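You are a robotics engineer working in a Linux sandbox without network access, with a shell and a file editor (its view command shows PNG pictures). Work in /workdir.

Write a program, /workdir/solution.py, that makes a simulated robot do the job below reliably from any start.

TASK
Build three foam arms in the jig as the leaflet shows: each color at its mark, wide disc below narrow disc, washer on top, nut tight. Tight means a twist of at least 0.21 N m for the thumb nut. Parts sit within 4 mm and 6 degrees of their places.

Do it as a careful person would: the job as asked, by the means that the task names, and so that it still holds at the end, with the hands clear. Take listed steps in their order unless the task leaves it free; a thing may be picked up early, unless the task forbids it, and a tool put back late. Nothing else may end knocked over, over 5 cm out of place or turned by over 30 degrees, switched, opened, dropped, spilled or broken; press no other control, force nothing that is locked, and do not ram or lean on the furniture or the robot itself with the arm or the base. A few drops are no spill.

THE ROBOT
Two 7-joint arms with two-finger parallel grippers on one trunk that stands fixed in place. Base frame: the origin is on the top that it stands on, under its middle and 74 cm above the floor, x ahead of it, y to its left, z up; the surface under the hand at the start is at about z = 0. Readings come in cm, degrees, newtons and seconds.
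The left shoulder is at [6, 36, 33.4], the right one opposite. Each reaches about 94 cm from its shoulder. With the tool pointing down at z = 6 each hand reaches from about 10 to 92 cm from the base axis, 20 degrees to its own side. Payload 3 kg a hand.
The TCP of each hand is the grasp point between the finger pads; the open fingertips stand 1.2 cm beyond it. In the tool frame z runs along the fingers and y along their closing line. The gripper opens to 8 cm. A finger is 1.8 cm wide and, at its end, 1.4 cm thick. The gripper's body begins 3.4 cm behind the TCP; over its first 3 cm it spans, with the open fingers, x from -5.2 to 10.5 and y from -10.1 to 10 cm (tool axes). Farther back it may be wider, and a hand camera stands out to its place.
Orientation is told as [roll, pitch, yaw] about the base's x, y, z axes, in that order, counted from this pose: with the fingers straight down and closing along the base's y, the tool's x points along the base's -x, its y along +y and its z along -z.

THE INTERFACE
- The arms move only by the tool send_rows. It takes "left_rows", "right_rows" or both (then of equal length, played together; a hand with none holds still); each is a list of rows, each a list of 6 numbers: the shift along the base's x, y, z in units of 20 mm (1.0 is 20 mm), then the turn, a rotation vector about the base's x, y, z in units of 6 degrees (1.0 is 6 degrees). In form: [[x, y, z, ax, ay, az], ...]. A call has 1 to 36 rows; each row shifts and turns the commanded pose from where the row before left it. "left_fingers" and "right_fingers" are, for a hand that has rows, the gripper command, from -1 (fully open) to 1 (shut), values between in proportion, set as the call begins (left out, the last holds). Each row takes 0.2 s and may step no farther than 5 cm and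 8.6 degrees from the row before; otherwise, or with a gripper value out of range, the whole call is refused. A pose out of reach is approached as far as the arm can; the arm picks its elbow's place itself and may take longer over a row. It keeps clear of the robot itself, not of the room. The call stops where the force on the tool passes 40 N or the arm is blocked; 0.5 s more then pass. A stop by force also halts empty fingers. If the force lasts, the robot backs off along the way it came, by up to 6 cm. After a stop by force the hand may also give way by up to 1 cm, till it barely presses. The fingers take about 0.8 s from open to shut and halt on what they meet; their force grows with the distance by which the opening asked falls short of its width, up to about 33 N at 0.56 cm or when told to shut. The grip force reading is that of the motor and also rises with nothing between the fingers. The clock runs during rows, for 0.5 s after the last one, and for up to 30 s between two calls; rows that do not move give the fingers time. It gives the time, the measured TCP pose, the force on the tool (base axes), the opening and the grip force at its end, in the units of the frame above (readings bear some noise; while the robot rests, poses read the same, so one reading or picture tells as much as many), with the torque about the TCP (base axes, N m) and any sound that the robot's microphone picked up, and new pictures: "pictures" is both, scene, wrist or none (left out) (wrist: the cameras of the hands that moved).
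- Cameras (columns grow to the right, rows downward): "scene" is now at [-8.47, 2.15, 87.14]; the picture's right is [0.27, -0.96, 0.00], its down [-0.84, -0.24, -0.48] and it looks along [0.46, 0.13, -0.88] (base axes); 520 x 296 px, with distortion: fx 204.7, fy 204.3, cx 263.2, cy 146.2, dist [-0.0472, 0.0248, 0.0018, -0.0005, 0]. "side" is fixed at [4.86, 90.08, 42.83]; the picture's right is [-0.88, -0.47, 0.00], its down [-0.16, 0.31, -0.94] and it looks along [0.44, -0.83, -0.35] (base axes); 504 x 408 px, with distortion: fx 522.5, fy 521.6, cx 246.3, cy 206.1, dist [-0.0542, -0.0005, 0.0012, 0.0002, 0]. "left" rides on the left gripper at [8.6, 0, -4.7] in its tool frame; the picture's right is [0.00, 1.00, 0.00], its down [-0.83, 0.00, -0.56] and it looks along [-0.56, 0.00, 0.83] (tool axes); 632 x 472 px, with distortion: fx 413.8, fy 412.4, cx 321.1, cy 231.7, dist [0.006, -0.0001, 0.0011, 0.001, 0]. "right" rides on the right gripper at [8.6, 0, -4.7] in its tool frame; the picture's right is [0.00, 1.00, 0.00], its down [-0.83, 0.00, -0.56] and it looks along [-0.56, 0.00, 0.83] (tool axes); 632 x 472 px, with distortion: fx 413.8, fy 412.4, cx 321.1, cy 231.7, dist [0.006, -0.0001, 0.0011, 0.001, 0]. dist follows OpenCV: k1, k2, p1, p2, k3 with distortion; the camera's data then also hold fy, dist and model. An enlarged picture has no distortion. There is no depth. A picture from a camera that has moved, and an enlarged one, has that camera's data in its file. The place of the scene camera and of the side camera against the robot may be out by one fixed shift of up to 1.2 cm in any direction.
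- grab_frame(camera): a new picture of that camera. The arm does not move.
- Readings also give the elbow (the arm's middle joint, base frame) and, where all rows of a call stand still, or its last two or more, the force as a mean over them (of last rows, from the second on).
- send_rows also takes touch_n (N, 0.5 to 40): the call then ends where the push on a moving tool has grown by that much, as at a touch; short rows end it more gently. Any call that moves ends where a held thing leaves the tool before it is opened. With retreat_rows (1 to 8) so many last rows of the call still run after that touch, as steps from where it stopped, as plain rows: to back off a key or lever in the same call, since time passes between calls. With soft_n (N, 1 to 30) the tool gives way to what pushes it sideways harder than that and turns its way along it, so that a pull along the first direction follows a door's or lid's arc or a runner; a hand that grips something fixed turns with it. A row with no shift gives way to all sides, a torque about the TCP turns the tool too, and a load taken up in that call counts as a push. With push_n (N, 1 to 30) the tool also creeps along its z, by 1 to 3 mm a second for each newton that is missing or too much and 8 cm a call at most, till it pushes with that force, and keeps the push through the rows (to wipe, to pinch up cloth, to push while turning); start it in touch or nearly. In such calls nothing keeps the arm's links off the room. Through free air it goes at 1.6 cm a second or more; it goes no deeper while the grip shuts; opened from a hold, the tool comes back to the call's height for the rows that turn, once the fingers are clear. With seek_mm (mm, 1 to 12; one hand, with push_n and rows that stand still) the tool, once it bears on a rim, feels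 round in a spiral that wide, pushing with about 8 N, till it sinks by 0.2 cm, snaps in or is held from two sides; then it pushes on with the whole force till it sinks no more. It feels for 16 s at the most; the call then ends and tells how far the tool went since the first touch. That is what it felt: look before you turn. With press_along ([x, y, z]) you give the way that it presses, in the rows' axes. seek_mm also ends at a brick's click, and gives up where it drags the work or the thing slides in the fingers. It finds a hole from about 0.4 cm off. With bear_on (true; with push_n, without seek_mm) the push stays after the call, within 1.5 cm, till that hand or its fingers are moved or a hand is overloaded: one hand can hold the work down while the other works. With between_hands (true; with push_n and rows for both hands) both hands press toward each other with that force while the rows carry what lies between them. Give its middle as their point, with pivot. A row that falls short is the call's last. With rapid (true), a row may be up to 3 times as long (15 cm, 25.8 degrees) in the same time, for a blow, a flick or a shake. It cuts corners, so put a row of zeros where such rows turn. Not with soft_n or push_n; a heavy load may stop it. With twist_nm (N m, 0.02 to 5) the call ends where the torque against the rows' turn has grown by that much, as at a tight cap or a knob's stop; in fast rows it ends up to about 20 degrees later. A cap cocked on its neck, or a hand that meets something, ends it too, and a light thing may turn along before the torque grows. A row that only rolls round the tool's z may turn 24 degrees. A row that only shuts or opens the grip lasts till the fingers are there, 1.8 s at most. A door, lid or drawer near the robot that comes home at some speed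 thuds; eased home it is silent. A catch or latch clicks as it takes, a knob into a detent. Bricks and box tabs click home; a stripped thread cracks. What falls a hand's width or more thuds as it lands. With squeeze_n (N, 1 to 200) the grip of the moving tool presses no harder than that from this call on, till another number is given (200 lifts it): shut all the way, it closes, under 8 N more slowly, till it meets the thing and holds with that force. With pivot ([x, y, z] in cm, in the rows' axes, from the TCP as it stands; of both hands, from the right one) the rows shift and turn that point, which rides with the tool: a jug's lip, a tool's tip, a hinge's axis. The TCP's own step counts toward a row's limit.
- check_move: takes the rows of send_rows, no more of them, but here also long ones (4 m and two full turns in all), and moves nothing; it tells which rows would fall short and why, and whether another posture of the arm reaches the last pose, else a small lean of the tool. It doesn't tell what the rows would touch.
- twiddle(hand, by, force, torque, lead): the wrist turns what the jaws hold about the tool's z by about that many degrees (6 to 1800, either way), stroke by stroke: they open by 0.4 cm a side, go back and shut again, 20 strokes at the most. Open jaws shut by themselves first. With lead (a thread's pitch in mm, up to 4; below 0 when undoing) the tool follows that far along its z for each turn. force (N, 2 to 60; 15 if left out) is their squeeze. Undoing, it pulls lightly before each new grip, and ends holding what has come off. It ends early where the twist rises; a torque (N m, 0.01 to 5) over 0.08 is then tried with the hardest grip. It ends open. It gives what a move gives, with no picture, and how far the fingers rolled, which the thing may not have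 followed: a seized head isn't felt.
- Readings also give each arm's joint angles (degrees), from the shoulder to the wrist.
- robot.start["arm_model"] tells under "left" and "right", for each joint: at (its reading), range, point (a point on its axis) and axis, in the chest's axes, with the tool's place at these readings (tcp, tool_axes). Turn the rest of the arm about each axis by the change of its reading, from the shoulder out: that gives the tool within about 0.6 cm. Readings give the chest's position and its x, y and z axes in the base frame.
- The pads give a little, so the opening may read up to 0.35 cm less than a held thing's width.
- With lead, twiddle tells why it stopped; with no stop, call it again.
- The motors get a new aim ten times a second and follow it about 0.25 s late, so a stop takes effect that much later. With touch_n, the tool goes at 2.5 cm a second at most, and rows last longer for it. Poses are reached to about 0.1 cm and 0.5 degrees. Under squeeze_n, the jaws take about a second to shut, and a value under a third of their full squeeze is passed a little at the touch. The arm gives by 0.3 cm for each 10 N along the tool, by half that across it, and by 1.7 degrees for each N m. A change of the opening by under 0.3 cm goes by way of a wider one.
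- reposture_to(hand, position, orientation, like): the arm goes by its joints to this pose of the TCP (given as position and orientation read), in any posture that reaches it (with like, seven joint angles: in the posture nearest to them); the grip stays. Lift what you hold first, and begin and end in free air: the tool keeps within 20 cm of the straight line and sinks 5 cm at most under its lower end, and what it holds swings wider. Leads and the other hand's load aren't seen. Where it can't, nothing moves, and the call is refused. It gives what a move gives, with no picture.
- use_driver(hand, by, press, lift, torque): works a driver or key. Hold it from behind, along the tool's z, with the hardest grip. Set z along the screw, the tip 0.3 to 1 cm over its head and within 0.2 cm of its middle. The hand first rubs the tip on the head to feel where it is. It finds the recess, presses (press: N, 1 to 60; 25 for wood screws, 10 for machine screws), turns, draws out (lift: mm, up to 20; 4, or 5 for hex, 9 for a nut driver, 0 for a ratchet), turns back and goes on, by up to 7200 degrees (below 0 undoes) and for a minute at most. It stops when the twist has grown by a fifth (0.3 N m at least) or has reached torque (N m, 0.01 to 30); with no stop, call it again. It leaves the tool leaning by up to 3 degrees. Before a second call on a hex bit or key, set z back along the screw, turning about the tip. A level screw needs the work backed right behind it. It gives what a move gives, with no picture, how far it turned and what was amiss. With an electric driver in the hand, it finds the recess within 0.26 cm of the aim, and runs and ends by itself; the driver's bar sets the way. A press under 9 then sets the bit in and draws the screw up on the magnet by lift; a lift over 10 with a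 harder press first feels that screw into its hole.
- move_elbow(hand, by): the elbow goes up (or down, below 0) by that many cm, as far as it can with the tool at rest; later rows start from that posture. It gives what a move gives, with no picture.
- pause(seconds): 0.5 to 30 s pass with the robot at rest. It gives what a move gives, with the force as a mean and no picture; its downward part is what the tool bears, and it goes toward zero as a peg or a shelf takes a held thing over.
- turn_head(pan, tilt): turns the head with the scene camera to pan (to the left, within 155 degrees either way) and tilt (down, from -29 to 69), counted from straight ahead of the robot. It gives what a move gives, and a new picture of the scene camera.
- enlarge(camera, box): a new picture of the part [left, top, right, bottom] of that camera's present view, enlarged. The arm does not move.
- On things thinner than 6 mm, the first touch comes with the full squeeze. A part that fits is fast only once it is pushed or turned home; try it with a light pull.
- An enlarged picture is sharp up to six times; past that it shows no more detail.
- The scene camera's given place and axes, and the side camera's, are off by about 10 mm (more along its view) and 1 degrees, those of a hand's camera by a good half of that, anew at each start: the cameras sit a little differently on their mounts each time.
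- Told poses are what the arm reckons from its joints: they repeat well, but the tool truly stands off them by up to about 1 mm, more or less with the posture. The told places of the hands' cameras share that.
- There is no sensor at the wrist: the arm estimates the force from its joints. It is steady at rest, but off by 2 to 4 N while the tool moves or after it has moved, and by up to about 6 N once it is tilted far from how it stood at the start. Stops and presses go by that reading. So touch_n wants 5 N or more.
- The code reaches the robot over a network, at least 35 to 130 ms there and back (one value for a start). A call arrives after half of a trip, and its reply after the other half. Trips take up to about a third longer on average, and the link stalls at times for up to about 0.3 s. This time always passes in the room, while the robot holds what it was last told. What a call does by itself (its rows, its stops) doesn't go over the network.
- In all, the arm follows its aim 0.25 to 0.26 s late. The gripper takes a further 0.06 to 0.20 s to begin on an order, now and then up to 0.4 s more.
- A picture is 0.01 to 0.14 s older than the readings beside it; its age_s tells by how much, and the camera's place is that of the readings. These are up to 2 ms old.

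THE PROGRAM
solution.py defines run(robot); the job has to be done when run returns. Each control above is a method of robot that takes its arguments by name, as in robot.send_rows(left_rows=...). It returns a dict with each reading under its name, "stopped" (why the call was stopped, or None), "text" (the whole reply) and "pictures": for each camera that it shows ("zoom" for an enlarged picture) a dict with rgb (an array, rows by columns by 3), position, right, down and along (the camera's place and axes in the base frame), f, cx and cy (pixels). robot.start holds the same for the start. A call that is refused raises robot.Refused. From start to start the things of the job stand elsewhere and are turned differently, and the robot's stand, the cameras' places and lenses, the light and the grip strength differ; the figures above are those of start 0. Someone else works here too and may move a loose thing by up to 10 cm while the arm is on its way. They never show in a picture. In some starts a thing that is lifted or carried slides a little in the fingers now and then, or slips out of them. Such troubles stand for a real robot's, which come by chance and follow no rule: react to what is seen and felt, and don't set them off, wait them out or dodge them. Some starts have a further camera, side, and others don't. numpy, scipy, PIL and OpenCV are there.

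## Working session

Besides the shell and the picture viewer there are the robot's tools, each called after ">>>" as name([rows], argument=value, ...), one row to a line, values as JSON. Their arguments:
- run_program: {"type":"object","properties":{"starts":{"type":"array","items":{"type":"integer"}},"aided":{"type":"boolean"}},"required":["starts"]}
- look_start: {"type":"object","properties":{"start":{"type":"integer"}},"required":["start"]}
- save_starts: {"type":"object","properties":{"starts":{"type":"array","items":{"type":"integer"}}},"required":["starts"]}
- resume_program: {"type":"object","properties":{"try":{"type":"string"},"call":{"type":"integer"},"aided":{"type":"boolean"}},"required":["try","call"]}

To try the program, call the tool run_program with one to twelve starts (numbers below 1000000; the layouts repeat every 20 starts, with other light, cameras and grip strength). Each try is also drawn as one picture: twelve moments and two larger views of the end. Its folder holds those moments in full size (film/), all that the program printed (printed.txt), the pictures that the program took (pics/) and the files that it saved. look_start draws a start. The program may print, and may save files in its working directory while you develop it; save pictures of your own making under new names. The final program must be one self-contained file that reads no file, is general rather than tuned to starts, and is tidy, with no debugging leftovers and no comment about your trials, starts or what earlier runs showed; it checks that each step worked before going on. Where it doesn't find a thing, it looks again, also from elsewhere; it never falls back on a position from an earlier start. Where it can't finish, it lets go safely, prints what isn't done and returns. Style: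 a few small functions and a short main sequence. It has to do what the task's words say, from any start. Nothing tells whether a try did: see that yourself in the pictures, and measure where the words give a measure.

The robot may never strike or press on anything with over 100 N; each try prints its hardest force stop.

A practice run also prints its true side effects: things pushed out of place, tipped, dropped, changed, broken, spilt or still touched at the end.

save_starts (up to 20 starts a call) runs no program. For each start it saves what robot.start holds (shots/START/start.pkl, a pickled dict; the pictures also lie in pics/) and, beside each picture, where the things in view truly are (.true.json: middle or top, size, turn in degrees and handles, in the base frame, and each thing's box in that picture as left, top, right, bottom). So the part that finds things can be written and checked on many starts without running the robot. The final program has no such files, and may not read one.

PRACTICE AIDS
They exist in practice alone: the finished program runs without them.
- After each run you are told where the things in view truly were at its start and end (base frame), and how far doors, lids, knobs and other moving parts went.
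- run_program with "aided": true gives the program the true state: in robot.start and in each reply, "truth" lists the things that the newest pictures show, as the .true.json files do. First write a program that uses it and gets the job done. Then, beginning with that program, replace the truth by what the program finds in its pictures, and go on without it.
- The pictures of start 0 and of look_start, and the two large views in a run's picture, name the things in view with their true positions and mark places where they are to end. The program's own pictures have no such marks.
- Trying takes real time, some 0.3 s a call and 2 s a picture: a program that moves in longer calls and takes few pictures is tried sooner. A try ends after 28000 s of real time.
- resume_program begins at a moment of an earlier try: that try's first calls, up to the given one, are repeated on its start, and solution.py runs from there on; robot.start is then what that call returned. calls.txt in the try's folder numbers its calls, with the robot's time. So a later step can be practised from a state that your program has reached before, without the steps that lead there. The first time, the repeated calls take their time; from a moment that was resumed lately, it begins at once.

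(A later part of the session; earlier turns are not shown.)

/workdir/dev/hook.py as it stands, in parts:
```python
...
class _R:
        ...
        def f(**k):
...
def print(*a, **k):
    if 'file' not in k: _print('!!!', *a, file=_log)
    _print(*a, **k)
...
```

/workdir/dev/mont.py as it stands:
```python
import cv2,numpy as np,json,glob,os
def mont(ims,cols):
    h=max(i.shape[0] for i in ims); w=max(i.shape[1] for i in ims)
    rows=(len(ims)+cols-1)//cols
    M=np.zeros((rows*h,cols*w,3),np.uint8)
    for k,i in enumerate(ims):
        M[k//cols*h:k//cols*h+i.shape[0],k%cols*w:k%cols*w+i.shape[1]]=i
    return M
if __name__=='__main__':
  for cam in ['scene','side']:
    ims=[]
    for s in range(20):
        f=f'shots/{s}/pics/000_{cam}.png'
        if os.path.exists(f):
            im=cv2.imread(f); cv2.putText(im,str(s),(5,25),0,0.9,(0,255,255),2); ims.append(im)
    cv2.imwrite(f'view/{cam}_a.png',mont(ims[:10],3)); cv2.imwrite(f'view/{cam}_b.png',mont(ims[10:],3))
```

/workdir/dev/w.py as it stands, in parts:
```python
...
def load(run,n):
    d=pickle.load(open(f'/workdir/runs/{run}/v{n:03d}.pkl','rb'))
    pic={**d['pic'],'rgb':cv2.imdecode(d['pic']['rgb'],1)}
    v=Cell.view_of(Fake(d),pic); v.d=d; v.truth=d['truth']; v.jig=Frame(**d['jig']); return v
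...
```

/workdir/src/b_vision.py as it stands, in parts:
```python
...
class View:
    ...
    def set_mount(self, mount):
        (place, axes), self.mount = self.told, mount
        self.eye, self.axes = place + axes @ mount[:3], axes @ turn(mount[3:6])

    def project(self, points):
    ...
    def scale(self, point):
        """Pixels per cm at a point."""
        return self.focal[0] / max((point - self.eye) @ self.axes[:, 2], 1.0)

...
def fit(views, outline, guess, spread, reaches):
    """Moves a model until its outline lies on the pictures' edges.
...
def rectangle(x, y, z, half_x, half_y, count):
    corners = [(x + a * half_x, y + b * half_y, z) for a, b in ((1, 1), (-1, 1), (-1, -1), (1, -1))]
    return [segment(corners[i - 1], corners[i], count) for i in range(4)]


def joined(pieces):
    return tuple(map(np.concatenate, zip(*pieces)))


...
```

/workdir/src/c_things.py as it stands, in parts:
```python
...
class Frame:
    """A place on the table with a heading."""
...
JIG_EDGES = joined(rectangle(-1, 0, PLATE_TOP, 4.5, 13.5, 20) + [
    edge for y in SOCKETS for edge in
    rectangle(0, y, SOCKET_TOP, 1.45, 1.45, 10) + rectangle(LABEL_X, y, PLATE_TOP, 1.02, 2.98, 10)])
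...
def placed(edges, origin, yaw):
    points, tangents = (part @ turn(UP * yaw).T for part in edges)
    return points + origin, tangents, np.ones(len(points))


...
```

```bash
cd /workdir && cat dev/hook.py dev/h_sp.py dev/ed.py dev/lg.sh dev/build.sh dev/w.py dev/st.py dev/n7.py; ls; ls runs 2>/dev/null | tail
```

```text
# ================= dev hook
import pickle as _pk, time as _tm, traceback as _tb
np.set_printoptions(precision=2, suppress=True, linewidth=220)
_log = open('log.txt', 'w', buffering=1)
_G = {'n': 0, 'truth': [], 'cell': None, 'calls': 0, 'pic': 0}
def L(*a): print('%6.1f' % (_G['cell'].now['clock'] if _G['cell'] else 0), *a, file=_log)
def _kind(n): return 'spindle' if 'spindle' in n else n.replace('foam ', '').replace('thick ', '').replace('thumb ', '')
def _err(p):
    T = [t for t in _G['truth'] if _kind(t['name']) == p.kind]
    if not T: return ''
    t = min(T, key=lambda t: np.linalg.norm(p.centre - t['centre']))
    return 'ERR %s truetilt %s' % (p.centre - t['centre'], t['tilt'])
def P(p): return 'None' if p is None else '%s %s tilt %.1f sh %.2f %s' % (p.kind, p.centre, p.tilt, p.share, _err(p))
class _R:
    def __init__(s, r): s.r = r; s.start = r.start; s.Refused = r.Refused
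    def __getattr__(s, name):
        def f(**k):
            _G['calls'] += 1
            o = getattr(s.r, name)(**k)
            if o.get('truth'): _G['truth'] = o['truth']
            if name not in ('grab_frame', 'enlarge'):
                c = _G['cell']; h = c.arm.name
                extra = [l for l in o['text'].split('\n') if not l.startswith(('left_', 'right_', 'clock', 'chest', 'head pan')) and 'joints allow' not in l]
                opt = {a: (round(b, 2) if isinstance(b, float) else b) for a, b in k.items() if a.split('_')[-1] not in ('rows', 'position', 'orientation', 'like', 'hand', 'along')}
                print('%6.1f    #%d' % (o['clock'], _G['calls']), name[:6], h[0], len(k.get(h + '_rows', [])), opt, o[h + '_position'], 'q', np.round(o[h + '_joint angles']).astype(int), 'F', o[h + '_contact_force'], 'Mz', o[h + '_moment'][2], 'w', o[h + '_grip_width'], *extra, file=_log)
                if 'like' in k and abs(np.array(k['like']) - o[h + '_joint angles'])[[1, 3, 5]].max() > 5: L('!! posture differs', np.round(k['like']))
            return o
        return f
_view_of = Cell.view_of
def _vo(self, picture):
    v = _view_of(self, picture); _G['pic'] += 1; v.n = _G['pic']; _G['view'] = v
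    _pk.dump(dict(pic={**picture, 'rgb': cv2.imencode('.png', picture['rgb'])[1]}, mount=self.arm.mount, cast=self.arm.cast, pose=self.pose(), width=self.reading('grip_width'), hand=self.arm.name, held=self.held and vars(self.held), jig=vars(self.arm.jig or self.jig), truth=_G['truth'], call=_G['calls']), open('v%03d.pkl' % v.n, 'wb'))
    return v
Cell.view_of = _vo
_fits = []
def _wrap(name, show):
    f = globals()[name]
    def g(*a, **k):
        t = _tm.process_time()
        try: o = f(*a, **k)
        except Setback: L(name, 'raised; last view', _G['pic']); raise
        L(name, show(o, *a), 'cpu %.1f' % (_tm.process_time() - t)); return o
    globals()[name] = g
def _rec(tag, view, *parts):
    _fits.append((tag, view.n, [p and vars(p) for p in parts])); _pk.dump(_fits, open('fits.pkl', 'wb')); return 'v%d' % view.n
_wrap('identify', lambda o, v, jig, kind, point, *a: '%s %s %s -> %s' % (_rec('identify', v, o), kind, point, P(o)))
_wrap('refit', lambda o, v, p: '%s %s moved %s' % (_rec('refit', v, o, p), P(o), o.centre - p.centre))
_wrap('sight_stack', lambda o, c, v, col, step: '%s %s off %s' % (_rec('stack', v, o), P(o), o.centre - c.seated(col, step).centre))
_across = Cell.look_across
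def _la(self, point, radius):
    reply = self.robot.enlarge(camera='left', box=self.outlook.area(point, radius)); picture = reply['pictures']['zoom']
    v = View(picture, self.outlook.mount, self.outlook.cast); _G['pic'] += 1; v.n = _G['pic']; _G['view'] = v
    _pk.dump(dict(pic={**picture, 'rgb': cv2.imencode('.png', picture['rgb'])[1]}, mount=self.outlook.mount, cast=self.outlook.cast, pose=self.pose(), width=8, hand='watch', held=vars(self.held or Part('nut', UP, np.eye(3))), jig=vars(self.arm.jig or self.jig), truth=_G['truth'], call=_G['calls']), open('v%03d.pkl' % v.n, 'wb'))
    return v
Cell.look_across = _la
_wrap('calibrate_outlook', lambda o, c: 'v%d %s' % (_G['pic'], c.outlook.mount - c.arms[1].mount))
_wrap('watch_spindle', lambda o, c: '%s %s intool %s %s %s' % (_rec('watch', _G['view'], c.held.out_of(*c.pose())), P(c.held.out_of(*c.pose())), c.held.centre, c.held.axis, c.held.axes[1, :2]))
_wrap('measure_held', lambda o, c: '%s %s intool %s %s' % (_rec('held', _G['view'], c.held.out_of(*c.pose())), P(c.held.out_of(*c.pose())), c.held.centre, c.held.axis))
_wrap('calibrate', lambda o, c, arm: '%s %s %.2f mount %s cast %s %s' % (arm.name, arm.jig.origin, arm.jig.yaw, arm.mount, arm.cast, c.marks))
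_wrap('survey', lambda o, c: '%s %s' % (c.leaflet, sorted(p.kind for p in c.loose)))
_put_on = put_on
def put_on(cell, colour, step):
    L('=====', colour, step, 'call', _G['calls'])
    state = {k: v for k, v in vars(cell).items() if k not in ('robot', 'now', 'tried')}
    try: _pk.dump(_plain(state), open('state%04d.pkl' % _G['calls'], 'wb'))
    except Exception as e: L('no state', e)
    return _put_on(cell, colour, step)
def _plain(x):
    if isinstance(x, (Part, Frame, Arm, View)): return (type(x).__name__, _plain(vars(x)))
    if isinstance(x, dict): return {k: _plain(v) for k, v in x.items()}
    if isinstance(x, list): return [_plain(v) for v in x]
    return x
_init = Cell.__init__
def _ci(self, robot): _init(self, robot); _G['cell'] = self
Cell.__init__ = _ci
_print = print
def print(*a, **k):
    if 'file' not in k: _print('!!!', *a, file=_log)
    _print(*a, **k)
_run = run
def run(robot):
    try: _run(_R(robot))
    except Exception: print(_tb.format_exc())
    L('END cpu %.0f calls %d' % (_tm.process_time(), _G['calls']))

# ---- experiment: spindles only, with roll test pictures
_put_on2 = put_on
def put_on(cell, colour, step):
    if step != 'spindle': raise SystemError('spindles done')
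    return _put_on2(cell, colour, step)
_line_up = line_up
_done = set()
def line_up(cell, centre, axes):
    key = cell.begun
    if key not in _done and key[0] != 'blue':
        _done.add(key)
        base = cell.held
        for r in (8, -15):
            try:
                cell.go(*holding_at(base, centre + 1.2 * UP, turn(UP * r) @ axes))
                p = base.out_of(*cell.pose()); v = cell.look_across(p.centre, 8.5); _rec('roll', v, p); L('roll picture', r, v.n)
            except Setback as e: L('roll test', e)
    _line_up(cell, centre, axes)
A,B,C,D,Ee,F=['/workdir/src/'+x for x in('a_base.py','b_vision.py','c_things.py','d_arm.py','e_cell.py','f_task.py')]
def sub(f,a,b,n=1):
    s=open(f).read(); assert s.count(a)>=1,(f,a); s=s.replace(a,b) if n==0 else s.replace(a,b,n); open(f,'w').write(s)
def redef(f,name,new):
    """replace a top-level def/class by name"""
    import re
    s=open(f).read(); m=re.search(r'^(def|class) %s\b.*?(?=^\S|\Z)'%name,s,re.S|re.M); assert m,name
    tail=len(m[0])-len(m[0].rstrip('\n'))
    open(f,'w').write(s[:m.start()]+(new.strip('\n')+'\n'*tail if new else '')+s[m.end():])
#!/bin/bash
# lg.sh run t0 t1 [grep-v pattern]: compact log between two clock times
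awk -v a=$2 -v b=$3 '{t=($1=="!!!")?$3:$1} t+0>=a && t+0<=b' /workdir/runs/$1/log.txt | sed -e "s/np.float64//g; s/'squeeze_n': 200, //; s/'//g; s/send_r/r/; s/ cpu [0-9.]*//; s/  */ /g; s/left_fingers/f/; s/right_fingers/f/; s/the commanded pose.*//; s/measure_held/held/; s/truetilt/tt/; s/ {}//" | grep -vE "${4:-zzzz}" | if [ -z "$Q" ]; then sed -E 's/ q \[[^]]*\]//'; else cat; fi | cut -c1-${W:-175}
#!/bin/bash
# build.sh [hook files] : solution.py = src/* (+ dev hooks)
cd /workdir; cat src/[a-f]_*.py "$@" > solution.py
"""offline helpers for hook-saved views"""
import glob,pickle,time,sys,os
import numpy as np,cv2
exec(''.join(open(f).read() for f in sorted(glob.glob('/workdir/src/[a-f]_*.py'))))
from mont import mont
np.set_printoptions(precision=2,suppress=True,linewidth=220)
def kind_of(n): return 'spindle' if 'spindle' in n else n.replace('foam ','').replace('thick ','').replace('thumb ','')
class Fake:
    def __init__(s,d): s.d=d; s.arm=s; s.mount=d['mount']; s.cast=d['cast']; s.held=d['held'] and Part(**d['held'])
    def pose(s): return s.d['pose']
    def reading(s,n): return s.d['width']
def load(run,n):
    d=pickle.load(open(f'/workdir/runs/{run}/v{n:03d}.pkl','rb'))
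    pic={**d['pic'],'rgb':cv2.imdecode(d['pic']['rgb'],1)}
    v=Cell.view_of(Fake(d),pic); v.d=d; v.truth=d['truth']; v.jig=Frame(**d['jig']); return v
def fits(run,tag=None):
    return [(t,n,[p and Part(**p) for p in ps]) for t,n,ps in pickle.load(open(f'/workdir/runs/{run}/fits.pkl','rb')) if tag in(None,t)]
def true_near(v,kind,c):
    T=[t for t in v.truth if kind_of(t['name'])==kind]
    return min(T,key=lambda t:np.linalg.norm(c-t['centre'])) if T else None
def draw(view,parts,k=1,gain=1.3,label=None):
    im=cv2.resize(np.uint8(np.clip(view.rgb[...,::-1]*gain,0,255)),None,fx=k,fy=k,interpolation=cv2.INTER_CUBIC if k>1 else cv2.INTER_AREA)
    for p in parts:
        if p is None: continue
        P,_,f=outline_of(p,view)
        for q in (view.project(P[f>0])+.5)*k-.5: cv2.circle(im,tuple(int(a) for a in np.round(q)),0 if k<2 else 1,(0,255,255),-1)
    if label: cv2.putText(im,label,(4,16),0,.5,(0,0,255),2)
    return im
def crop(view,parts,c,r,size=300,**kw):
    px=view.project(np.array(c,float)); h=r*view.scale(np.array(c,float)); k=size/2/h; lab=kw.pop('label',None)
    im=draw(view,parts,k,**kw); M=np.float32([[1,0,size/2-(px[0]+.5)*k],[0,1,size/2-(px[1]+.5)*k]])
    im=cv2.warpAffine(im,M,(size,size))
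    if lab: cv2.putText(im,lab,(4,16),0,.5,(0,0,255),2)
    return im
"""load a hook state into a Cell on the mock robot"""
import sys; _argv=sys.argv; sys.argv=sys.argv[:1]
exec(open('/workdir/dev/mock.py').read().split("if __name__")[0]); sys.argv=_argv
import re
def unplain(x):
    if isinstance(x,tuple) and len(x)==2 and isinstance(x[0],str) and x[0] in('Part','Frame','Arm','View'):
        o=object.__new__(globals()[x[0]]); o.__dict__.update(unplain(x[1])); return o
    if isinstance(x,dict): return {k:unplain(v) for k,v in x.items()}
    if isinstance(x,list): return [unplain(v) for v in x]
    return x
def cell_at(run,call,q=None,hand='right'):
    s=int(run.split('start')[1])%20; m=Mock(s); cell=Cell(m)
    f=max(f for f in glob.glob(f'runs/{run}/state*.pkl') if int(f[-8:-4])<=call)
    cell.__dict__.update(unplain(pickle.load(open(f,'rb')))); cell.arm=[a for a in cell.arms if a.name==hand][0]
    for a in cell.arms: a.parked=np.array(PARKED[a.name],float); m.q[a.name]=a.parked.copy()
    if q is None:
        for l in open(f'runs/{run}/log.txt'):
            k=re.search(r'#(\d+) \S+ (\w) .* q \[(.*?)\]',l)
            if k and int(k[1])<=call and k[2]==hand[0]: q=k[3].split()
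    m.q[hand]=np.array(q,float); cell.now=m.reply(); return m,cell
import sys,re,json; sys.path.insert(0,'/workdir/dev')
from w import *
st=pickle.load(open('/workdir/shots/0/start.pkl','rb')); arm=Arm(st,'left')
for eye in ((13,73,45),(12,70,44)):
    eye=np.array(eye,float); d=unit(np.array([35,5,9.])-eye)
    head=np.degrees(np.arctan2(d[1],d[0])); slant=angle(d,-UP)
    R=pointing_down(head,angle(arm.sight,UP)-slant); place=eye-R@arm.lens
    tw=np.array([(-20,0,-150),(-30,0,-150)])
    q=arm.seeds(np.tile(place,(len(tw),1)),tw); q,ok=arm.solve(np.tile(place,(len(tw),1)),np.tile(R,(len(tw),1,1)),q,50,.3)
    for a in q[ok]: print(eye,place,a.round(),'elbow',arm.chain(a[None])[2][0,3])
dev
m.png
pics
runs
shots
solution.py
src
start0
view
017_start0
017_start10
017_start12
017_start16
017_start17
017_start2
017_start3
017_start4
017_start7
017_start8
```

```bash
cd /workdir && for s in 0 2 3 4 7 8 10 12 16 17; do echo "== $s"; grep -E "calibrate|watch_spindle|measure_held" runs/017_start$s/log.txt | sed -e 's/np.float64//g; s/cpu.*//; s/  */ /g' | cut -c1-190 | head -7; done
```

```text
== 0
 12.7 calibrate left [36.06 10.01 0. ] -0.01 mount [-0.39 -0.11 -0.79 -0.53 -0.41 -0.03] cast [ 0. -0.06] {'green': 9.0, 'blue': 0.0, 'pink': -9.0} 
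 29.2 calibrate right [35.99 9.96 0.02] -0.13 mount [-0.09 -0.63 0.03 0.08 0.24 -0.5 ] cast [-0.01 -0.01] {'green': 9.0, 'blue': 0.0, 'pink': -9.0} 
 29.2 calibrate_outlook v9 [-0.13 0.02 -0.17 0.08 -0.18 0.13] 
 93.3 measure_held v54 spindle [36.89 34.89 23.72] tilt 88.4 sh 0.88 ERR [-0.11 -0.11 0.02] truetilt 90 intool [ 0.71 -0.04 0.11] [ 0.98 -0. -0.2 ] 
 98.7 measure_held v55 spindle [35.96 19.39 29.54] tilt 0.6 sh 0.81 ERR [-0.04 -0.01 0.14] truetilt 3 intool [ 0.67 -0.07 0.54] [ 0.98 -0.01 -0.21] 
 98.7 watch_spindle v56 spindle [35.83 19.39 29.54] tilt 2.6 sh 0.85 ERR [-0.17 -0.01 0.04] truetilt 3 intool [ 0.67 -0.2 0.54] [ 0.99 -0.01 -0.15] [-1. 0.] 
 100.4 measure_held v57 spindle [36.23 18.88 29.66] tilt 1.5 sh 0.90 ERR [-0.07 -0.12 0.16] truetilt 0 intool [ 0.73 -0.08 0.45] [ 0.98 -0. -0.17] 
== 2
 12.0 calibrate left [31.01 0.04 0.01] 0.53 mount [-0.05 -0.32 0.04 -0.1 1.24 -0.53] cast [ 0.03 -0.04] {'green': 9.0, 'blue': 0.0, 'pink': -9.0} 
 26.5 calibrate right [31.1 0.13 0.01] -0.00 mount [ 0.52 -0.18 -0.59 -0.13 -0.79 -0.45] cast [ 0.01 -0.04] {'green': 9.0, 'blue': 0.0, 'pink': -9.0} 
 26.5 calibrate_outlook v9 [ 0.06 0.04 -0.1 0.02 -0.23 0.32] 
 92.1 measure_held v59 spindle [31.96 24.93 23.67] tilt 89.6 sh 0.90 ERR [-0.04 -0.07 0.17] truetilt 90 intool [0.68 0.04 0.23] [ 0.98 -0. -0.18] 
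 97.2 measure_held v60 spindle [31.15 9.23 29.7 ] tilt 0.2 sh 0.84 ERR [0.15 0.03 0.1 ] truetilt 0 intool [0.77 0.12 0.31] [ 0.98 0. -0.18] 
 97.2 watch_spindle v61 spindle [31.03 9.31 29.49] tilt 0.6 sh 0.88 ERR [ 0.03 0.11 -0.11] truetilt 0 intool [ 0.58 -0. 0.42] [ 0.99 -0. -0.17] [-1. 0.] 
 99.0 measure_held v62 spindle [31.23 9.16 13.96] tilt 2.6 sh 0.80 ERR [ 0.13 0.06 -0.04] truetilt 0 intool [0.65 0.09 0.42] [ 0.98 0.01 -0.21] 
== 3
 11.2 calibrate left [36.01 0.07 -0.03] 0.58 mount [ 0.29 0.31 -0.39 -0.03 0.49 -0.01] cast [-0.01 0.03] {'green': 9.0, 'blue': 0.0, 'pink': -9.0} 
 25.6 calibrate right [36.01 0.11 -0.04] 0.18 mount [-0.28 0.2 -0.6 -0.17 0.81 -0.18] cast [-0.01 0.04] {'green': 9.0, 'blue': 0.0, 'pink': -9.0} 
 25.6 calibrate_outlook v9 [ 0.01 0.04 -0.1 0.12 -0.11 0.2 ] 
 85.4 measure_held v49 spindle [37.04 25.05 23.6 ] tilt 89.3 sh 0.89 ERR [-0.06 0.05 -0. ] truetilt 90 intool [ 0.67 -0.02 0.31] [ 0.98 -0. -0.18] 
 90.4 measure_held v50 spindle [35.99 9.19 29.72] tilt 0.5 sh 0.92 ERR [-0.01 0.19 0.12] truetilt 1 intool [ 0.83 -0.01 0.39] [ 0.98 -0. -0.19] 
 90.4 watch_spindle v51 spindle [36.08 9.28 29.58] tilt 1.4 sh 0.85 ERR [ 0.08 0.28 -0.02] truetilt 1 intool [0.71 0.08 0.49] [ 0.99 -0. -0.16] [-1. -0.] 
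 92.1 measure_held v52 spindle [35.93 9.08 13.92] tilt 1.4 sh 0.74 ERR [-0.07 0.28 0.12] truetilt 1 intool [ 0.78 -0.02 0.47] [ 0.98 -0. -0.18] 
== 4
 11.4 calibrate left [30.94 0.02 0.01] 0.10 mount [-0.09 -0.05 -0.96 -0.03 -0.13 -0.12] cast [-0.05 0.02] {'green': 9.0, 'blue': 0.0, 'pink': -9.0} 
 25.9 calibrate right [30.99 -0.02 0.03] -0.19 mount [-0.06 -0.53 0.49 -0.32 -0.31 0.36] cast [ 0.04 -0.02] {'green': 9.0, 'blue': 0.0, 'pink': -9.0} 
 25.9 calibrate_outlook v9 [ 0.07 0.05 -0.2 0.06 -0.04 0.32] 
== 7
 12.1 calibrate left [36.04 4.95 -0.01] -0.06 mount [ 0.28 0.68 -0.1 -0.66 -0.13 -0.24] cast [ 0.03 -0.02] {'green': 9.0, 'blue': 0.0, 'pink': -9.0} 
 27.0 calibrate right [36.01 5.04 0.03] 0.05 mount [ 0.6 -0.09 0.25 0.45 -0.06 1.12] cast [ 0.06 -0.04] {'green': 9.0, 'blue': 0.0, 'pink': -9.0} 
 27.0 calibrate_outlook v9 [-0.18 -0.03 -0.2 0.04 0.05 0.04] 
 90.7 measure_held v59 spindle [36.99 29.92 23.67] tilt 88.6 sh 0.93 ERR [-0.01 -0.08 0.07] truetilt 90 intool [ 0.68 -0.05 0.22] [ 0.98 0. -0.2 ] 
 95.8 measure_held v60 spindle [36.07 14.16 29.67] tilt 0.6 sh 0.94 ERR [-0.03 0.06 0.17] truetilt 1 intool [0.81 0.04 0.31] [ 0.98 0.01 -0.2 ] 
 95.8 watch_spindle v61 spindle [36.01 14.21 29.59] tilt 1.4 sh 0.88 ERR [-0.09 0.11 0.09] truetilt 1 intool [ 0.74 -0.03 0.37] [ 0.99 -0. -0.17] [-1. -0.] 
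 97.5 measure_held v62 spindle [36.14 14.05 14.05] tilt 1.7 sh 0.94 ERR [0.04 0.05 0.15] truetilt 1 intool [0.85 0.05 0.38] [ 0.98 0.01 -0.2 ] 
== 8
 12.5 calibrate left [36.06 4.96 0.02] -0.01 mount [ 0.46 -0.26 -1.22 -0.42 0.33 -0.16] cast [ 0.01 -0.02] {'green': 9.0, 'blue': 0.0, 'pink': -9.0} 
 27.6 calibrate right [36.02 5.03 0. ] 0.02 mount [ 0.01 0.38 0.13 -0.5 -0.41 0.71] cast [ 0.04 -0.04] {'green': 9.0, 'blue': 0.0, 'pink': -9.0} 
 27.6 calibrate_outlook v9 [-0.12 -0.07 -0.2 0.09 0.03 0.06] 
 93.0 measure_held v56 spindle [30.56 29.96 23.62] tilt 89.3 sh 0.93 ERR [-0.04 -0.04 0.02] truetilt 90 intool [ 0.72 -0.01 0.26] [ 0.98 0. -0.18] 
 98.0 measure_held v57 spindle [36.06 14.16 29.8 ] tilt 0.3 sh 0.94 ERR [-0.04 0.06 0.2 ] truetilt 1 intool [0.91 0.03 0.38] [ 0.98 0. -0.18] 
 98.0 watch_spindle v58 spindle [36.01 14.21 29.7 ] tilt 0.9 sh 0.88 ERR [-0.09 0.11 0.1 ] truetilt 1 intool [ 0.82 -0.02 0.45] [ 0.99 -0. -0.17] [-1. 0.] 
 100.0 measure_held v59 spindle [36.05 13.94 14.04] tilt 0.8 sh 0.80 ERR [-0.05 0.04 0.14] truetilt 1 intool [ 0.89 -0. 0.35] [ 0.98 -0. -0.18] 
== 10
 11.8 calibrate left [31.05 0.07 0.03] 0.49 mount [ 0.08 0.03 0.09 -0.48 0.54 -0.23] cast [0.01 0.02] {'green': 9.0, 'blue': 0.0, 'pink': -9.0} 
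 26.4 calibrate right [31.02 0.1 0.07] -0.04 mount [-0.23 0.04 0.78 -0.12 -0.87 -0. ] cast [0. 0.02] {'green': 9.0, 'blue': 0.0, 'pink': -9.0} 
 26.4 calibrate_outlook v9 [ 0.13 0.05 -0.03 0.1 -0.16 0.31] 
 90.7 measure_held v56 spindle [25.54 25.05 21.5 ] tilt 88.3 sh 0.83 ERR [0.04 0.05 0.1 ] truetilt 90 intool [0.74 0.02 0.25] [ 0.98 -0. -0.2 ] 
== 12
 11.3 calibrate left [36.03 -5. 0.04] 0.00 mount [ 0.01 -0.09 0.33 -0.12 -0.28 0.1 ] cast [ 0.02 -0.01] {'green': 9.0, 'blue': 0.0, 'pink': -9.0} 
 26.4 calibrate right [35.98 -5. 0.03] -0.07 mount [ 0.35 -0.12 -0.03 -0.06 -0.27 0.11] cast [ 0.06 -0.04] {'green': 9.0, 'blue': 0.0, 'pink': -9.0} 
 26.4 calibrate_outlook v9 [-0.1 -0.05 -0.21 0.01 -0.09 0.08] 
 78.0 measure_held v57 spindle [36.97 19.87 23.6 ] tilt 88.2 sh 0.90 ERR [-0.03 -0.03 0.1 ] truetilt 90 intool [0.72 0.03 0.22] [ 0.98 0. -0.2 ] 
 83.0 measure_held v58 spindle [35.89 4.09 29.79] tilt 0.3 sh 0.92 ERR [-0.01 -0.01 0.19] truetilt 2 intool [ 0.83 -0.03 0.29] [ 0.98 0. -0.2 ] 
 83.0 watch_spindle v59 spindle [35.77 4.12 29.7 ] tilt 1.9 sh 0.89 ERR [-0.13 0.02 0.1 ] truetilt 2 intool [ 0.74 -0.15 0.34] [ 0.99 -0. -0.17] [-1. 0.] 
 84.7 measure_held v60 spindle [36.19 3.94 13.96] tilt 2.2 sh 0.94 ERR [-0.01 0.04 0.16] truetilt 0 intool [ 0.88 -0.04 0.29] [ 0.98 0. -0.21] 
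== 16
 12.2 calibrate left [35.9 5.09 0.05] 0.58 mount [-0.19 -0.32 -0.08 0.32 0.16 -0.21] cast [ 0.06 -0.04] {'green': 9.0, 'blue': 0.0, 'pink': -9.0} 
 26.7 calibrate right [36.09 5.05 0.01] 0.58 mount [-0.23 0.2 -0.1 0.04 0.54 -0.4 ] cast [0.01 0. ] {'green': 9.0, 'blue': 0.0, 'pink': -9.0} 
 26.7 calibrate_outlook v9 [-0.12 0.13 0.26 -0.07 -0.05 0. ] 
 87.3 measure_held v56 spindle [37.15 29.9 23.61] tilt 89.4 sh 0.89 ERR [0.05 0. 0.01] truetilt 90 intool [ 0.81 -0.03 0.36] [ 0.98 0. -0.18] 
 92.3 measure_held v57 spindle [35.94 14.1 29.79] tilt 0.4 sh 0.95 ERR [-0.06 -0. 0.09] truetilt 1 intool [ 0.86 -0.04 0.38] [ 0.98 0. -0.19] 
 92.3 watch_spindle v58 spindle [35.94 14. 30.03] tilt 2.3 sh 0.84 ERR [-0.06 -0.1 0.33] truetilt 1 intool [ 1.08 -0.04 0.24] [ 0.99 0.01 -0.14] [-1. -0.01] 
 93.9 measure_held v59 spindle [36.05 14.07 13.76] tilt 2.1 sh 0.94 ERR [-0.05 -0.03 0.06] truetilt 2 intool [ 0.86 -0.04 0.35] [ 0.98 0.01 -0.18] 
== 17
 13.4 calibrate left [35.96 14.93 0.02] -0.12 mount [-0.24 -0.27 0.75 0.16 0.91 0.28] cast [-0.03 0.02] {'green': 9.0, 'blue': 0.0, 'pink': -9.0} 
 27.1 calibrate right [35.98 14.98 0.01] -0.04 mount [-0.2 -0.08 -0.32 0.1 0.49 0.17] cast [ 0.01 -0.02] {'green': 9.0, 'blue': 0.0, 'pink': -9.0} 
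 27.1 calibrate_outlook v9 [-0.11 -0.03 -0.18 0.07 0.05 0.1 ] 
 95.8 measure_held v58 spindle [36.98 39.81 23.71] tilt 88.5 sh 0.95 ERR [ 0.08 -0.19 0.11] truetilt 90 intool [ 0.75 -0. 0.15] [ 0.98 0. -0.2 ] 
 102.8 measure_held v59 spindle [36.02 24.1 29.72] tilt 0.7 sh 0.91 ERR [0.02 0. 0.22] truetilt 2 intool [ 0.74 -0.03 0.27] [ 0.98 0. -0.19] 
 102.8 watch_spindle v60 spindle [35.89 24.14 29.62] tilt 1.6 sh 0.83 ERR [-0.11 0.04 0.12] truetilt 2 intool [ 0.65 -0.16 0.33] [ 0.98 -0. -0.17] [-1. 0.] 
 104.7 measure_held v61 spindle [36.05 23.97 13.95] tilt 2.5 sh 0.92 ERR [-0.05 0.07 0.15] truetilt 0 intool [ 0.7 -0.04 0.31] [ 0.98 0. -0.21] 
```

```bash
cd /workdir; cat dev/n13.py; cat dev/mock.py
```

```text
import sys,re,json; sys.path.insert(0,'/workdir/dev')
from w import *
def rollfit(v,p,ax):
    sh=[.05*X,.05*Y,.05*UP]
    p=fit_part(v,p,np.array(sh)*3,p.axes.T[:2]*1,NEAR_SEARCH)
    out=[]
    for r in range(-42,45,12):
        q=fit_part(v,p.moved(0,p.axis*r),[],[p.axis*6],NEAR_SEARCH[2:])
        out.append((q.share,(turn_of(q.axes@p.axes.T)@p.axis+45)%90-45))
    out.sort(reverse=True); alt=[o for o in out if abs(o[1]-out[0][1])>4]
    return '%5.1f(%.2f; %3.0f %.2f)'%(out[0][1],out[0][0],alt[0][1],alt[0][0])
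for s in (0,2,8,17,3,12,16,7):
    run=f'017_start{s}'; row=[]
    for t,n,ps in fits(run):
        if t in('roll','watch') and 12.6<ps[0].centre[2]<15:
            v=load(run,n); row.append(t[0]+rollfit(v,ps[0],v.d['pose'][1]))
    print(s,*row[:8])
"""kinematic mock + truth vision, to debug planner and logic"""
import sys,glob,json,pickle,time,copy,os
import numpy as np
os.chdir('/workdir')
exec(''.join(open(f).read() for f in sorted(glob.glob('/workdir/src/[a-f]_*.py'))))
np.set_printoptions(precision=1,suppress=True,linewidth=220)
def kind_of(n): return 'spindle' if 'spindle' in n else n.replace('foam ','').replace('thick ','').replace('thumb ','')
def truth(s):
    seen={}
    for f in glob.glob(f'shots/{s}/pics/*.true.json'):
        for t in json.load(open(f))['things']: seen[(t['name'],tuple(t['centre']))]=t
    T=list(seen.values()); sp=[t for t in T if 'spindle' in t['name']]
    jx=max(t['centre'][0] for t in sp)-2; jy=sp[0]['centre'][1]-25
    parts=[]
    for t in T:
        c=np.array(t['centre'],float)
        if 'leaflet' in t['name']: leaf=Frame(np.array([c[0]-9.6,c[1],0]),0); continue
        k=kind_of(t['name'])
        if k=='spindle': ax=lying_axes(-Y)
        else:
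            d=c[:2]-[jx,jy]; e=abs(d)-[17,35]; out=np.zeros(3); i=np.argmin(abs(e)); out[i]=np.sign(d[i])
            ax=turn(np.cross(UP,out)*t['tilt'])
        parts.append(Part(k,c,ax,1.0))
    return Frame(np.array([jx+1,jy,0.]),0),leaf,parts
class Mock:
    class Refused(Exception): pass
    def __init__(s,n,verbose=False):
        s.start=pickle.load(open(f'shots/{n}/start.pkl','rb')); s.jig,s.leaf,s.parts=truth(n)
        s.arms={h:Arm(s.start,h) for h in('left','right')}
        s.q={h:s.arms[h].rest.copy() for h in s.arms}; s.w={h:8. for h in s.arms}; s.held={h:None for h in s.arms}
        s.t=0; s.verbose=verbose; s.cpu=time.process_time(); s.cpus=[]; s.log=[]; s.calls=0
    def pose(s,h):
        p,R=s.arms[h].chain(s.q[h][None])[:2]; return p[0],R[0]
    def enter(s):
        d=time.process_time()-s.cpu; s.t+=d+.1; s.cpus.append(d); s.calls+=1
    def reply(s,text=''):
        r={'stopped':None,'text':text,'clock':s.t,'pictures':{}}
        for h in s.arms:
            p,R=s.pose(h); r[h+'_position']=p.tolist(); r[h+'_orientation']=Rotation.from_matrix(R@TOOL_DOWN).as_euler('xyz',degrees=True).tolist()
            r[h+'_grip_width']=s.w[h]; r[h+'_joint angles']=s.q[h].tolist(); r[h+'_contact_force']=[0,0,0]; r[h+'_moment']=[0,0,0]
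            if s.held[h]:
                part,rel=s.held[h]; n=rel.out_of(p,R); part.centre,part.axes=n.centre,n.axes
        s.cpu=time.process_time(); return r
    def reposture_to(s,hand,position,orientation,like):
        s.enter(); d=abs(s.q[hand]-like).max(); s.t+=1.2+d/45; s.q[hand]=np.array(like)
        if s.verbose: print(f'{s.t:6.1f} repost',hand,np.array(position),np.array(like).round())
        return s.reply()
    def step_to(s,h,p,R):
        q,ok=s.arms[h].solve(p[None],R[None],s.q[h][None],12); s.q[h]=q[0]
        if not ok[0]: print('   !! row not reached',h,p,q[0])
    def send_rows(s,**k):
        s.enter(); h='left' if 'left_rows' in k else 'right'; rows=np.array(k[h+'_rows']); assert 1<=len(rows)<=36
        p,R=s.pose(h)
        if h+'_fingers' in k:
            w=(1-k[h+'_fingers'])*4; assert -1<=k[h+'_fingers']<=1; s.t+=.6
            if w>s.w[h]+.05 and s.held[h]:
                part=s.held[h][0]; s.held[h]=None
                if np.linalg.norm((part.centre-s.jig.origin)[0])<1 and part.centre[2]>9:
                    st=[x for x in STEPS if x.split(' {} ')[0]==part.kind.split()[0]][0]
                    if s.verbose or part.tilt>2: print('   released',part.kind,part.centre,'tilt %.0f'%part.tilt)
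                    part.centre=np.r_[part.centre[:2],part.centre[2] if st=='nut' else STEPS[st]]; part.axes=np.eye(3)
                else:
                    print('   laid down',part.kind,part.centre,'tilt %.0f'%part.tilt)
                    if part.kind!='spindle': part.axes=np.eye(3); part.centre[2]=1.2+ROUND[part.kind][1]/2
            if w<.5:
                near=min(s.parts,key=lambda x:np.linalg.norm(x.centre-p))
                if np.linalg.norm(near.centre-p)<1.7: s.held[h]=near,near.into(p,R); w=width_of(near.kind)-.07
            s.w[h]=w
        for r in rows:
            roll_only=np.linalg.norm(r[:3])<1e-6 and np.linalg.norm(np.cross(unit(r[3:]),R[:,2]))<.02
            assert np.linalg.norm(r[:3])*2<=5 and np.linalg.norm(r[3:])*6<=(24 if roll_only else 8.6),r
            p=p+r[:3]*2; R=turn(r[3:]*6)@R
            if abs(r).max()>0: s.step_to(h,p,R)
        if 'push_n' in k and s.held[h]:
            part=s.held[h][0]; floor={'spindle':10,'nut':18.1,'washer':16.3}.get(part.kind,14.65)
            s.step_to(h,p-UP*np.clip(part.centre[2]-floor,0,1.3),R)
        s.t+=.2*len(rows)+.5
        if s.verbose>1: print(f'{s.t:6.1f} rows',h,len(rows),p,s.q[h].round(),{a:b for a,b in k.items() if 'rows' not in a})
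        return s.reply()
    def twiddle(s,hand,**k):
        s.enter(); s.t+=12; s.w[hand]=3.6
        if s.held[hand]: s.held[hand][0].centre[2]=17.4
        s.held[hand]=None; return s.reply('stopped: the twist at the wrist rose to the torque asked for')
    def picture(s,h):
        p,R=s.pose(h); c=s.start['pictures'][h]; p0,R0=pose_in(s.start,h); M=R@R0.T
        return {**c,'position':p+M@(c['position']-p0),**{k:M@c[k] for k in('right','down','along')}}
    def grab_frame(s,camera): s.enter(); s.cpu=time.process_time(); return {'pictures':{camera:s.picture(camera)}}
    def enlarge(s,camera,box): s.enter(); s.cpu=time.process_time(); return {'pictures':{'zoom':s.picture(camera)}}
def patch(m):
    g=globals()
    g['spot_jig']=lambda v:m.jig
    g['fit_jig']=lambda *a:(m.jig,np.zeros(6),1)
    g['colour_cast']=lambda *a:np.zeros(2)
    g['read_marks']=lambda *a:dict(green=9.,blue=0.,pink=-9.)
    g['fit_leaflet']=lambda *a:m.leaf
    g['has_colour']=lambda *a:True
    def near(kind,c):
        p=min((p for p in m.parts if p.kind==kind),key=lambda p:np.linalg.norm(p.centre-c)); return copy.deepcopy(p)
    def fit_part(view,part,*a):
        p=near(part.kind,part.centre)
        if np.linalg.norm(p.centre-part.centre)>1.5: return Part(part.kind,part.centre,part.axes,0.1)
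        return Part(p.kind,p.centre,swing(part.axis,p.axis*np.sign(p.axis@part.axis))@part.axes,1.)
    g['fit_part']=fit_part
    g['sightings']=lambda view,free,*a:[(p.kind,p.centre,None) for p in m.parts if p.centre[2]<6 and view.shows(view.project(p.centre))]
    g['identify']=lambda view,jig,kind,point,*a:near(kind,point)
if __name__=='__main__':
    verbose=int(os.environ.get('V',0))
    for n in map(int,sys.argv[1:]):
        m=Mock(n,verbose); patch(m); print('== start',n,m.jig.origin,len(m.parts))
        if len(m.parts)<15: print('   (only',len(m.parts),'parts known)')
        run(m); c=np.array(m.cpus); print('   time %.0f calls %d cpu %.0f max %.1f'%(m.t,m.calls,c.sum(),c.max()))
```

```bash
cd /workdir && cat > dev/n14.py <<'E'
import sys; sys.path.insert(0,'/workdir/dev')
from w import *
ims=[]
for s in (16,8):
    run=f'017_start{s}'; v=load(run,9); st=pickle.load(open(sorted(glob.glob(f'runs/{run}/state*.pkl'))[0],'rb'))
    m=st['outlook'][1]['mount']; v.set_mount(m)
    im=cv2.resize(np.uint8(np.clip(v.rgb[...,::-1]*1.3,0,255)),None,fx=1.5,fy=1.5,interpolation=cv2.INTER_CUBIC)
    P,_,_=placed(JIG_EDGES,v.jig.origin,v.jig.yaw)
    for q in (v.project(P)+.5)*1.5-.5: cv2.circle(im,tuple(int(a) for a in np.round(q)),1,(0,255,255),-1)
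    ims.append(im); print(v.rgb.shape,v.scale(v.jig.origin),v.eye,v.jig)
cv2.imwrite('view/a.png',np.vstack([i[100:-100] for i in ims]))
E
OMP_NUM_THREADS=1 python3 dev/n14.py
```

```text
(472, 632, 3) 24.67687405108129 [12.72 71.46 44.67] Frame(origin=array([36.09,  5.05,  0.01]), yaw=np.float64(0.5773256508833875))
(472, 632, 3) 24.251600724272727 [12.87 73.06 45.18] Frame(origin=array([36.02,  5.03,  0.  ]), yaw=np.float64(0.020272262886077877))
```

View /workdir/view/a.png

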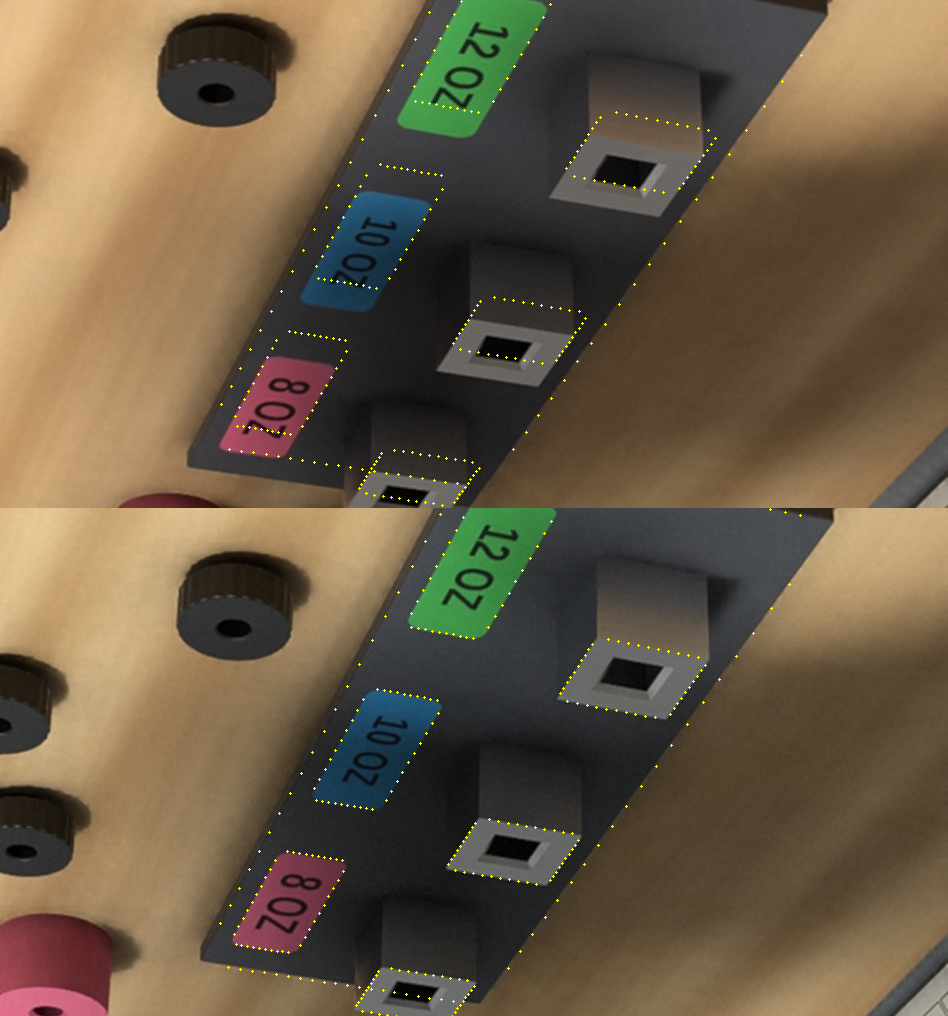

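```bash
cd /workdir && cat > dev/n15.py <<'E'
import sys; sys.path.insert(0,'/workdir/dev')
from w import *
# refine the jig geometry jointly with mount and pose
def edges(g):
    pz,px,hx,hy,sz,sh,lx,lz,lhx,lhy,pitch=g
    return joined(rectangle(px,0,pz,hx,hy,20)+[e for y in (pitch,0,-pitch) for e in rectangle(0,y,sz,sh,sh,10)+rectangle(lx,y,lz,lhx,lhy,10)])
g0=np.array([2,-1,4.5,13.5,4.4,1.45,-3.92,2,1.02,2.98,9.])
print('pz px hx hy sz sh lx lz lhx lhy pitch')
for s in (0,2,3,8,12,16,17):
    run=f'017_start{s}'; st=pickle.load(open(sorted(glob.glob(f'runs/{run}/state*.pkl'))[0],'rb'))
    for k,ns in ((1,range(1,5)),(0,range(5,9))):
        a=st['arms'][k][1]; jig=Frame(**a['jig'][1]); views=[load(run,n) for n in ns]
        def outline(val,view):
            view.set_mount(val[:6]); return placed(edges(val[10:]),val[6:9],val[9])
        val,sh=fit(views,outline,np.r_[a['mount'],jig.origin,jig.yaw,g0],np.r_[[.6]*6,1,1,.001,3,[.3]*10,.001],(.4,.4,.3,.2,.2,.1,.1,.05))
        print(s,a['name'][0],val[10:20],'jig',val[6:8],'%.2f(%.2f)'%(val[9],jig.yaw),np.array(sh))
E
OMP_NUM_THREADS=1 python3 dev/n15.py
```

```text
pz px hx hy sz sh lx lz lhx lhy pitch
0 l [ 2.01 -1.02  4.51 13.5   4.47  1.44 -3.91  2.1   1.01  2.96] jig [36.06 10.01] 0.11(-0.01) [0.94 1.   1.   1.  ]
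0 r [ 2.   -1.03  4.53 13.49  4.46  1.44 -3.9   2.07  1.01  2.96] jig [35.98  9.95] -0.04(-0.13) [0.94 0.95 1.   1.  ]
2 l [ 1.89 -1.03  4.53 13.51  4.4   1.44 -3.91  2.02  1.01  2.96] jig [31.    0.04] 0.83(0.53) [1.   1.   0.93 1.  ]
2 r [ 1.94 -1.02  4.53 13.51  4.43  1.44 -3.91  2.05  1.01  2.96] jig [31.11  0.13] 0.10(-0.00) [0.95 0.99 1.   1.  ]
3 l [ 1.74 -1.05  4.53 13.49  4.18  1.45 -3.92  1.84  1.02  2.96] jig [36.01  0.07] 0.82(0.58) [0.94 0.99 0.96 0.91]
3 r [ 1.87 -1.03  4.53 13.49  4.33  1.45 -3.9   1.96  1.02  2.97] jig [35.99  0.12] 0.39(0.18) [0.94 0.93 1.   0.99]
8 l [ 2.01 -1.03  4.52 13.49  4.47  1.44 -3.91  2.1   1.01  2.97] jig [36.06  4.96] -0.05(-0.01) [0.94 0.99 1.   0.96]
8 r [ 1.94 -1.02  4.53 13.51  4.41  1.44 -3.91  2.04  1.01  2.96] jig [36.01  5.03] -0.11(0.02) [0.94 0.97 0.99 1.  ]
12 l [ 1.95 -1.02  4.54 13.52  4.45  1.44 -3.91  2.07  1.01  2.96] jig [36.02 -5.  ] 0.03(0.00) [0.94 1.   1.   0.98]
12 r [ 1.97 -1.    4.51 13.52  4.47  1.45 -3.91  2.1   1.02  2.97] jig [35.98 -5.  ] -0.11(-0.07) [0.96 1.   0.99 0.97]
16 l [ 2.06 -1.03  4.51 13.5   4.53  1.44 -3.92  2.18  1.01  2.96] jig [35.91  5.09] 0.58(0.58) [0.94 0.99 1.   1.  ]
16 r [ 1.95 -1.02  4.54 13.52  4.47  1.44 -3.91  2.09  1.01  2.96] jig [36.08  5.06] 0.64(0.58) [0.94 1.   0.99 1.  ]
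17 l [ 1.94 -1.01  4.52 13.54  4.46  1.44 -3.91  2.08  1.01  2.96] jig [35.96 14.92] -0.11(-0.12) [0.95 1.   1.   1.  ]
17 r [ 1.92 -1.02  4.53 13.53  4.43  1.44 -3.91  2.06  1.02  2.96] jig [35.98 14.98] -0.16(-0.04) [0.94 1.   0.99 1.  ]
```

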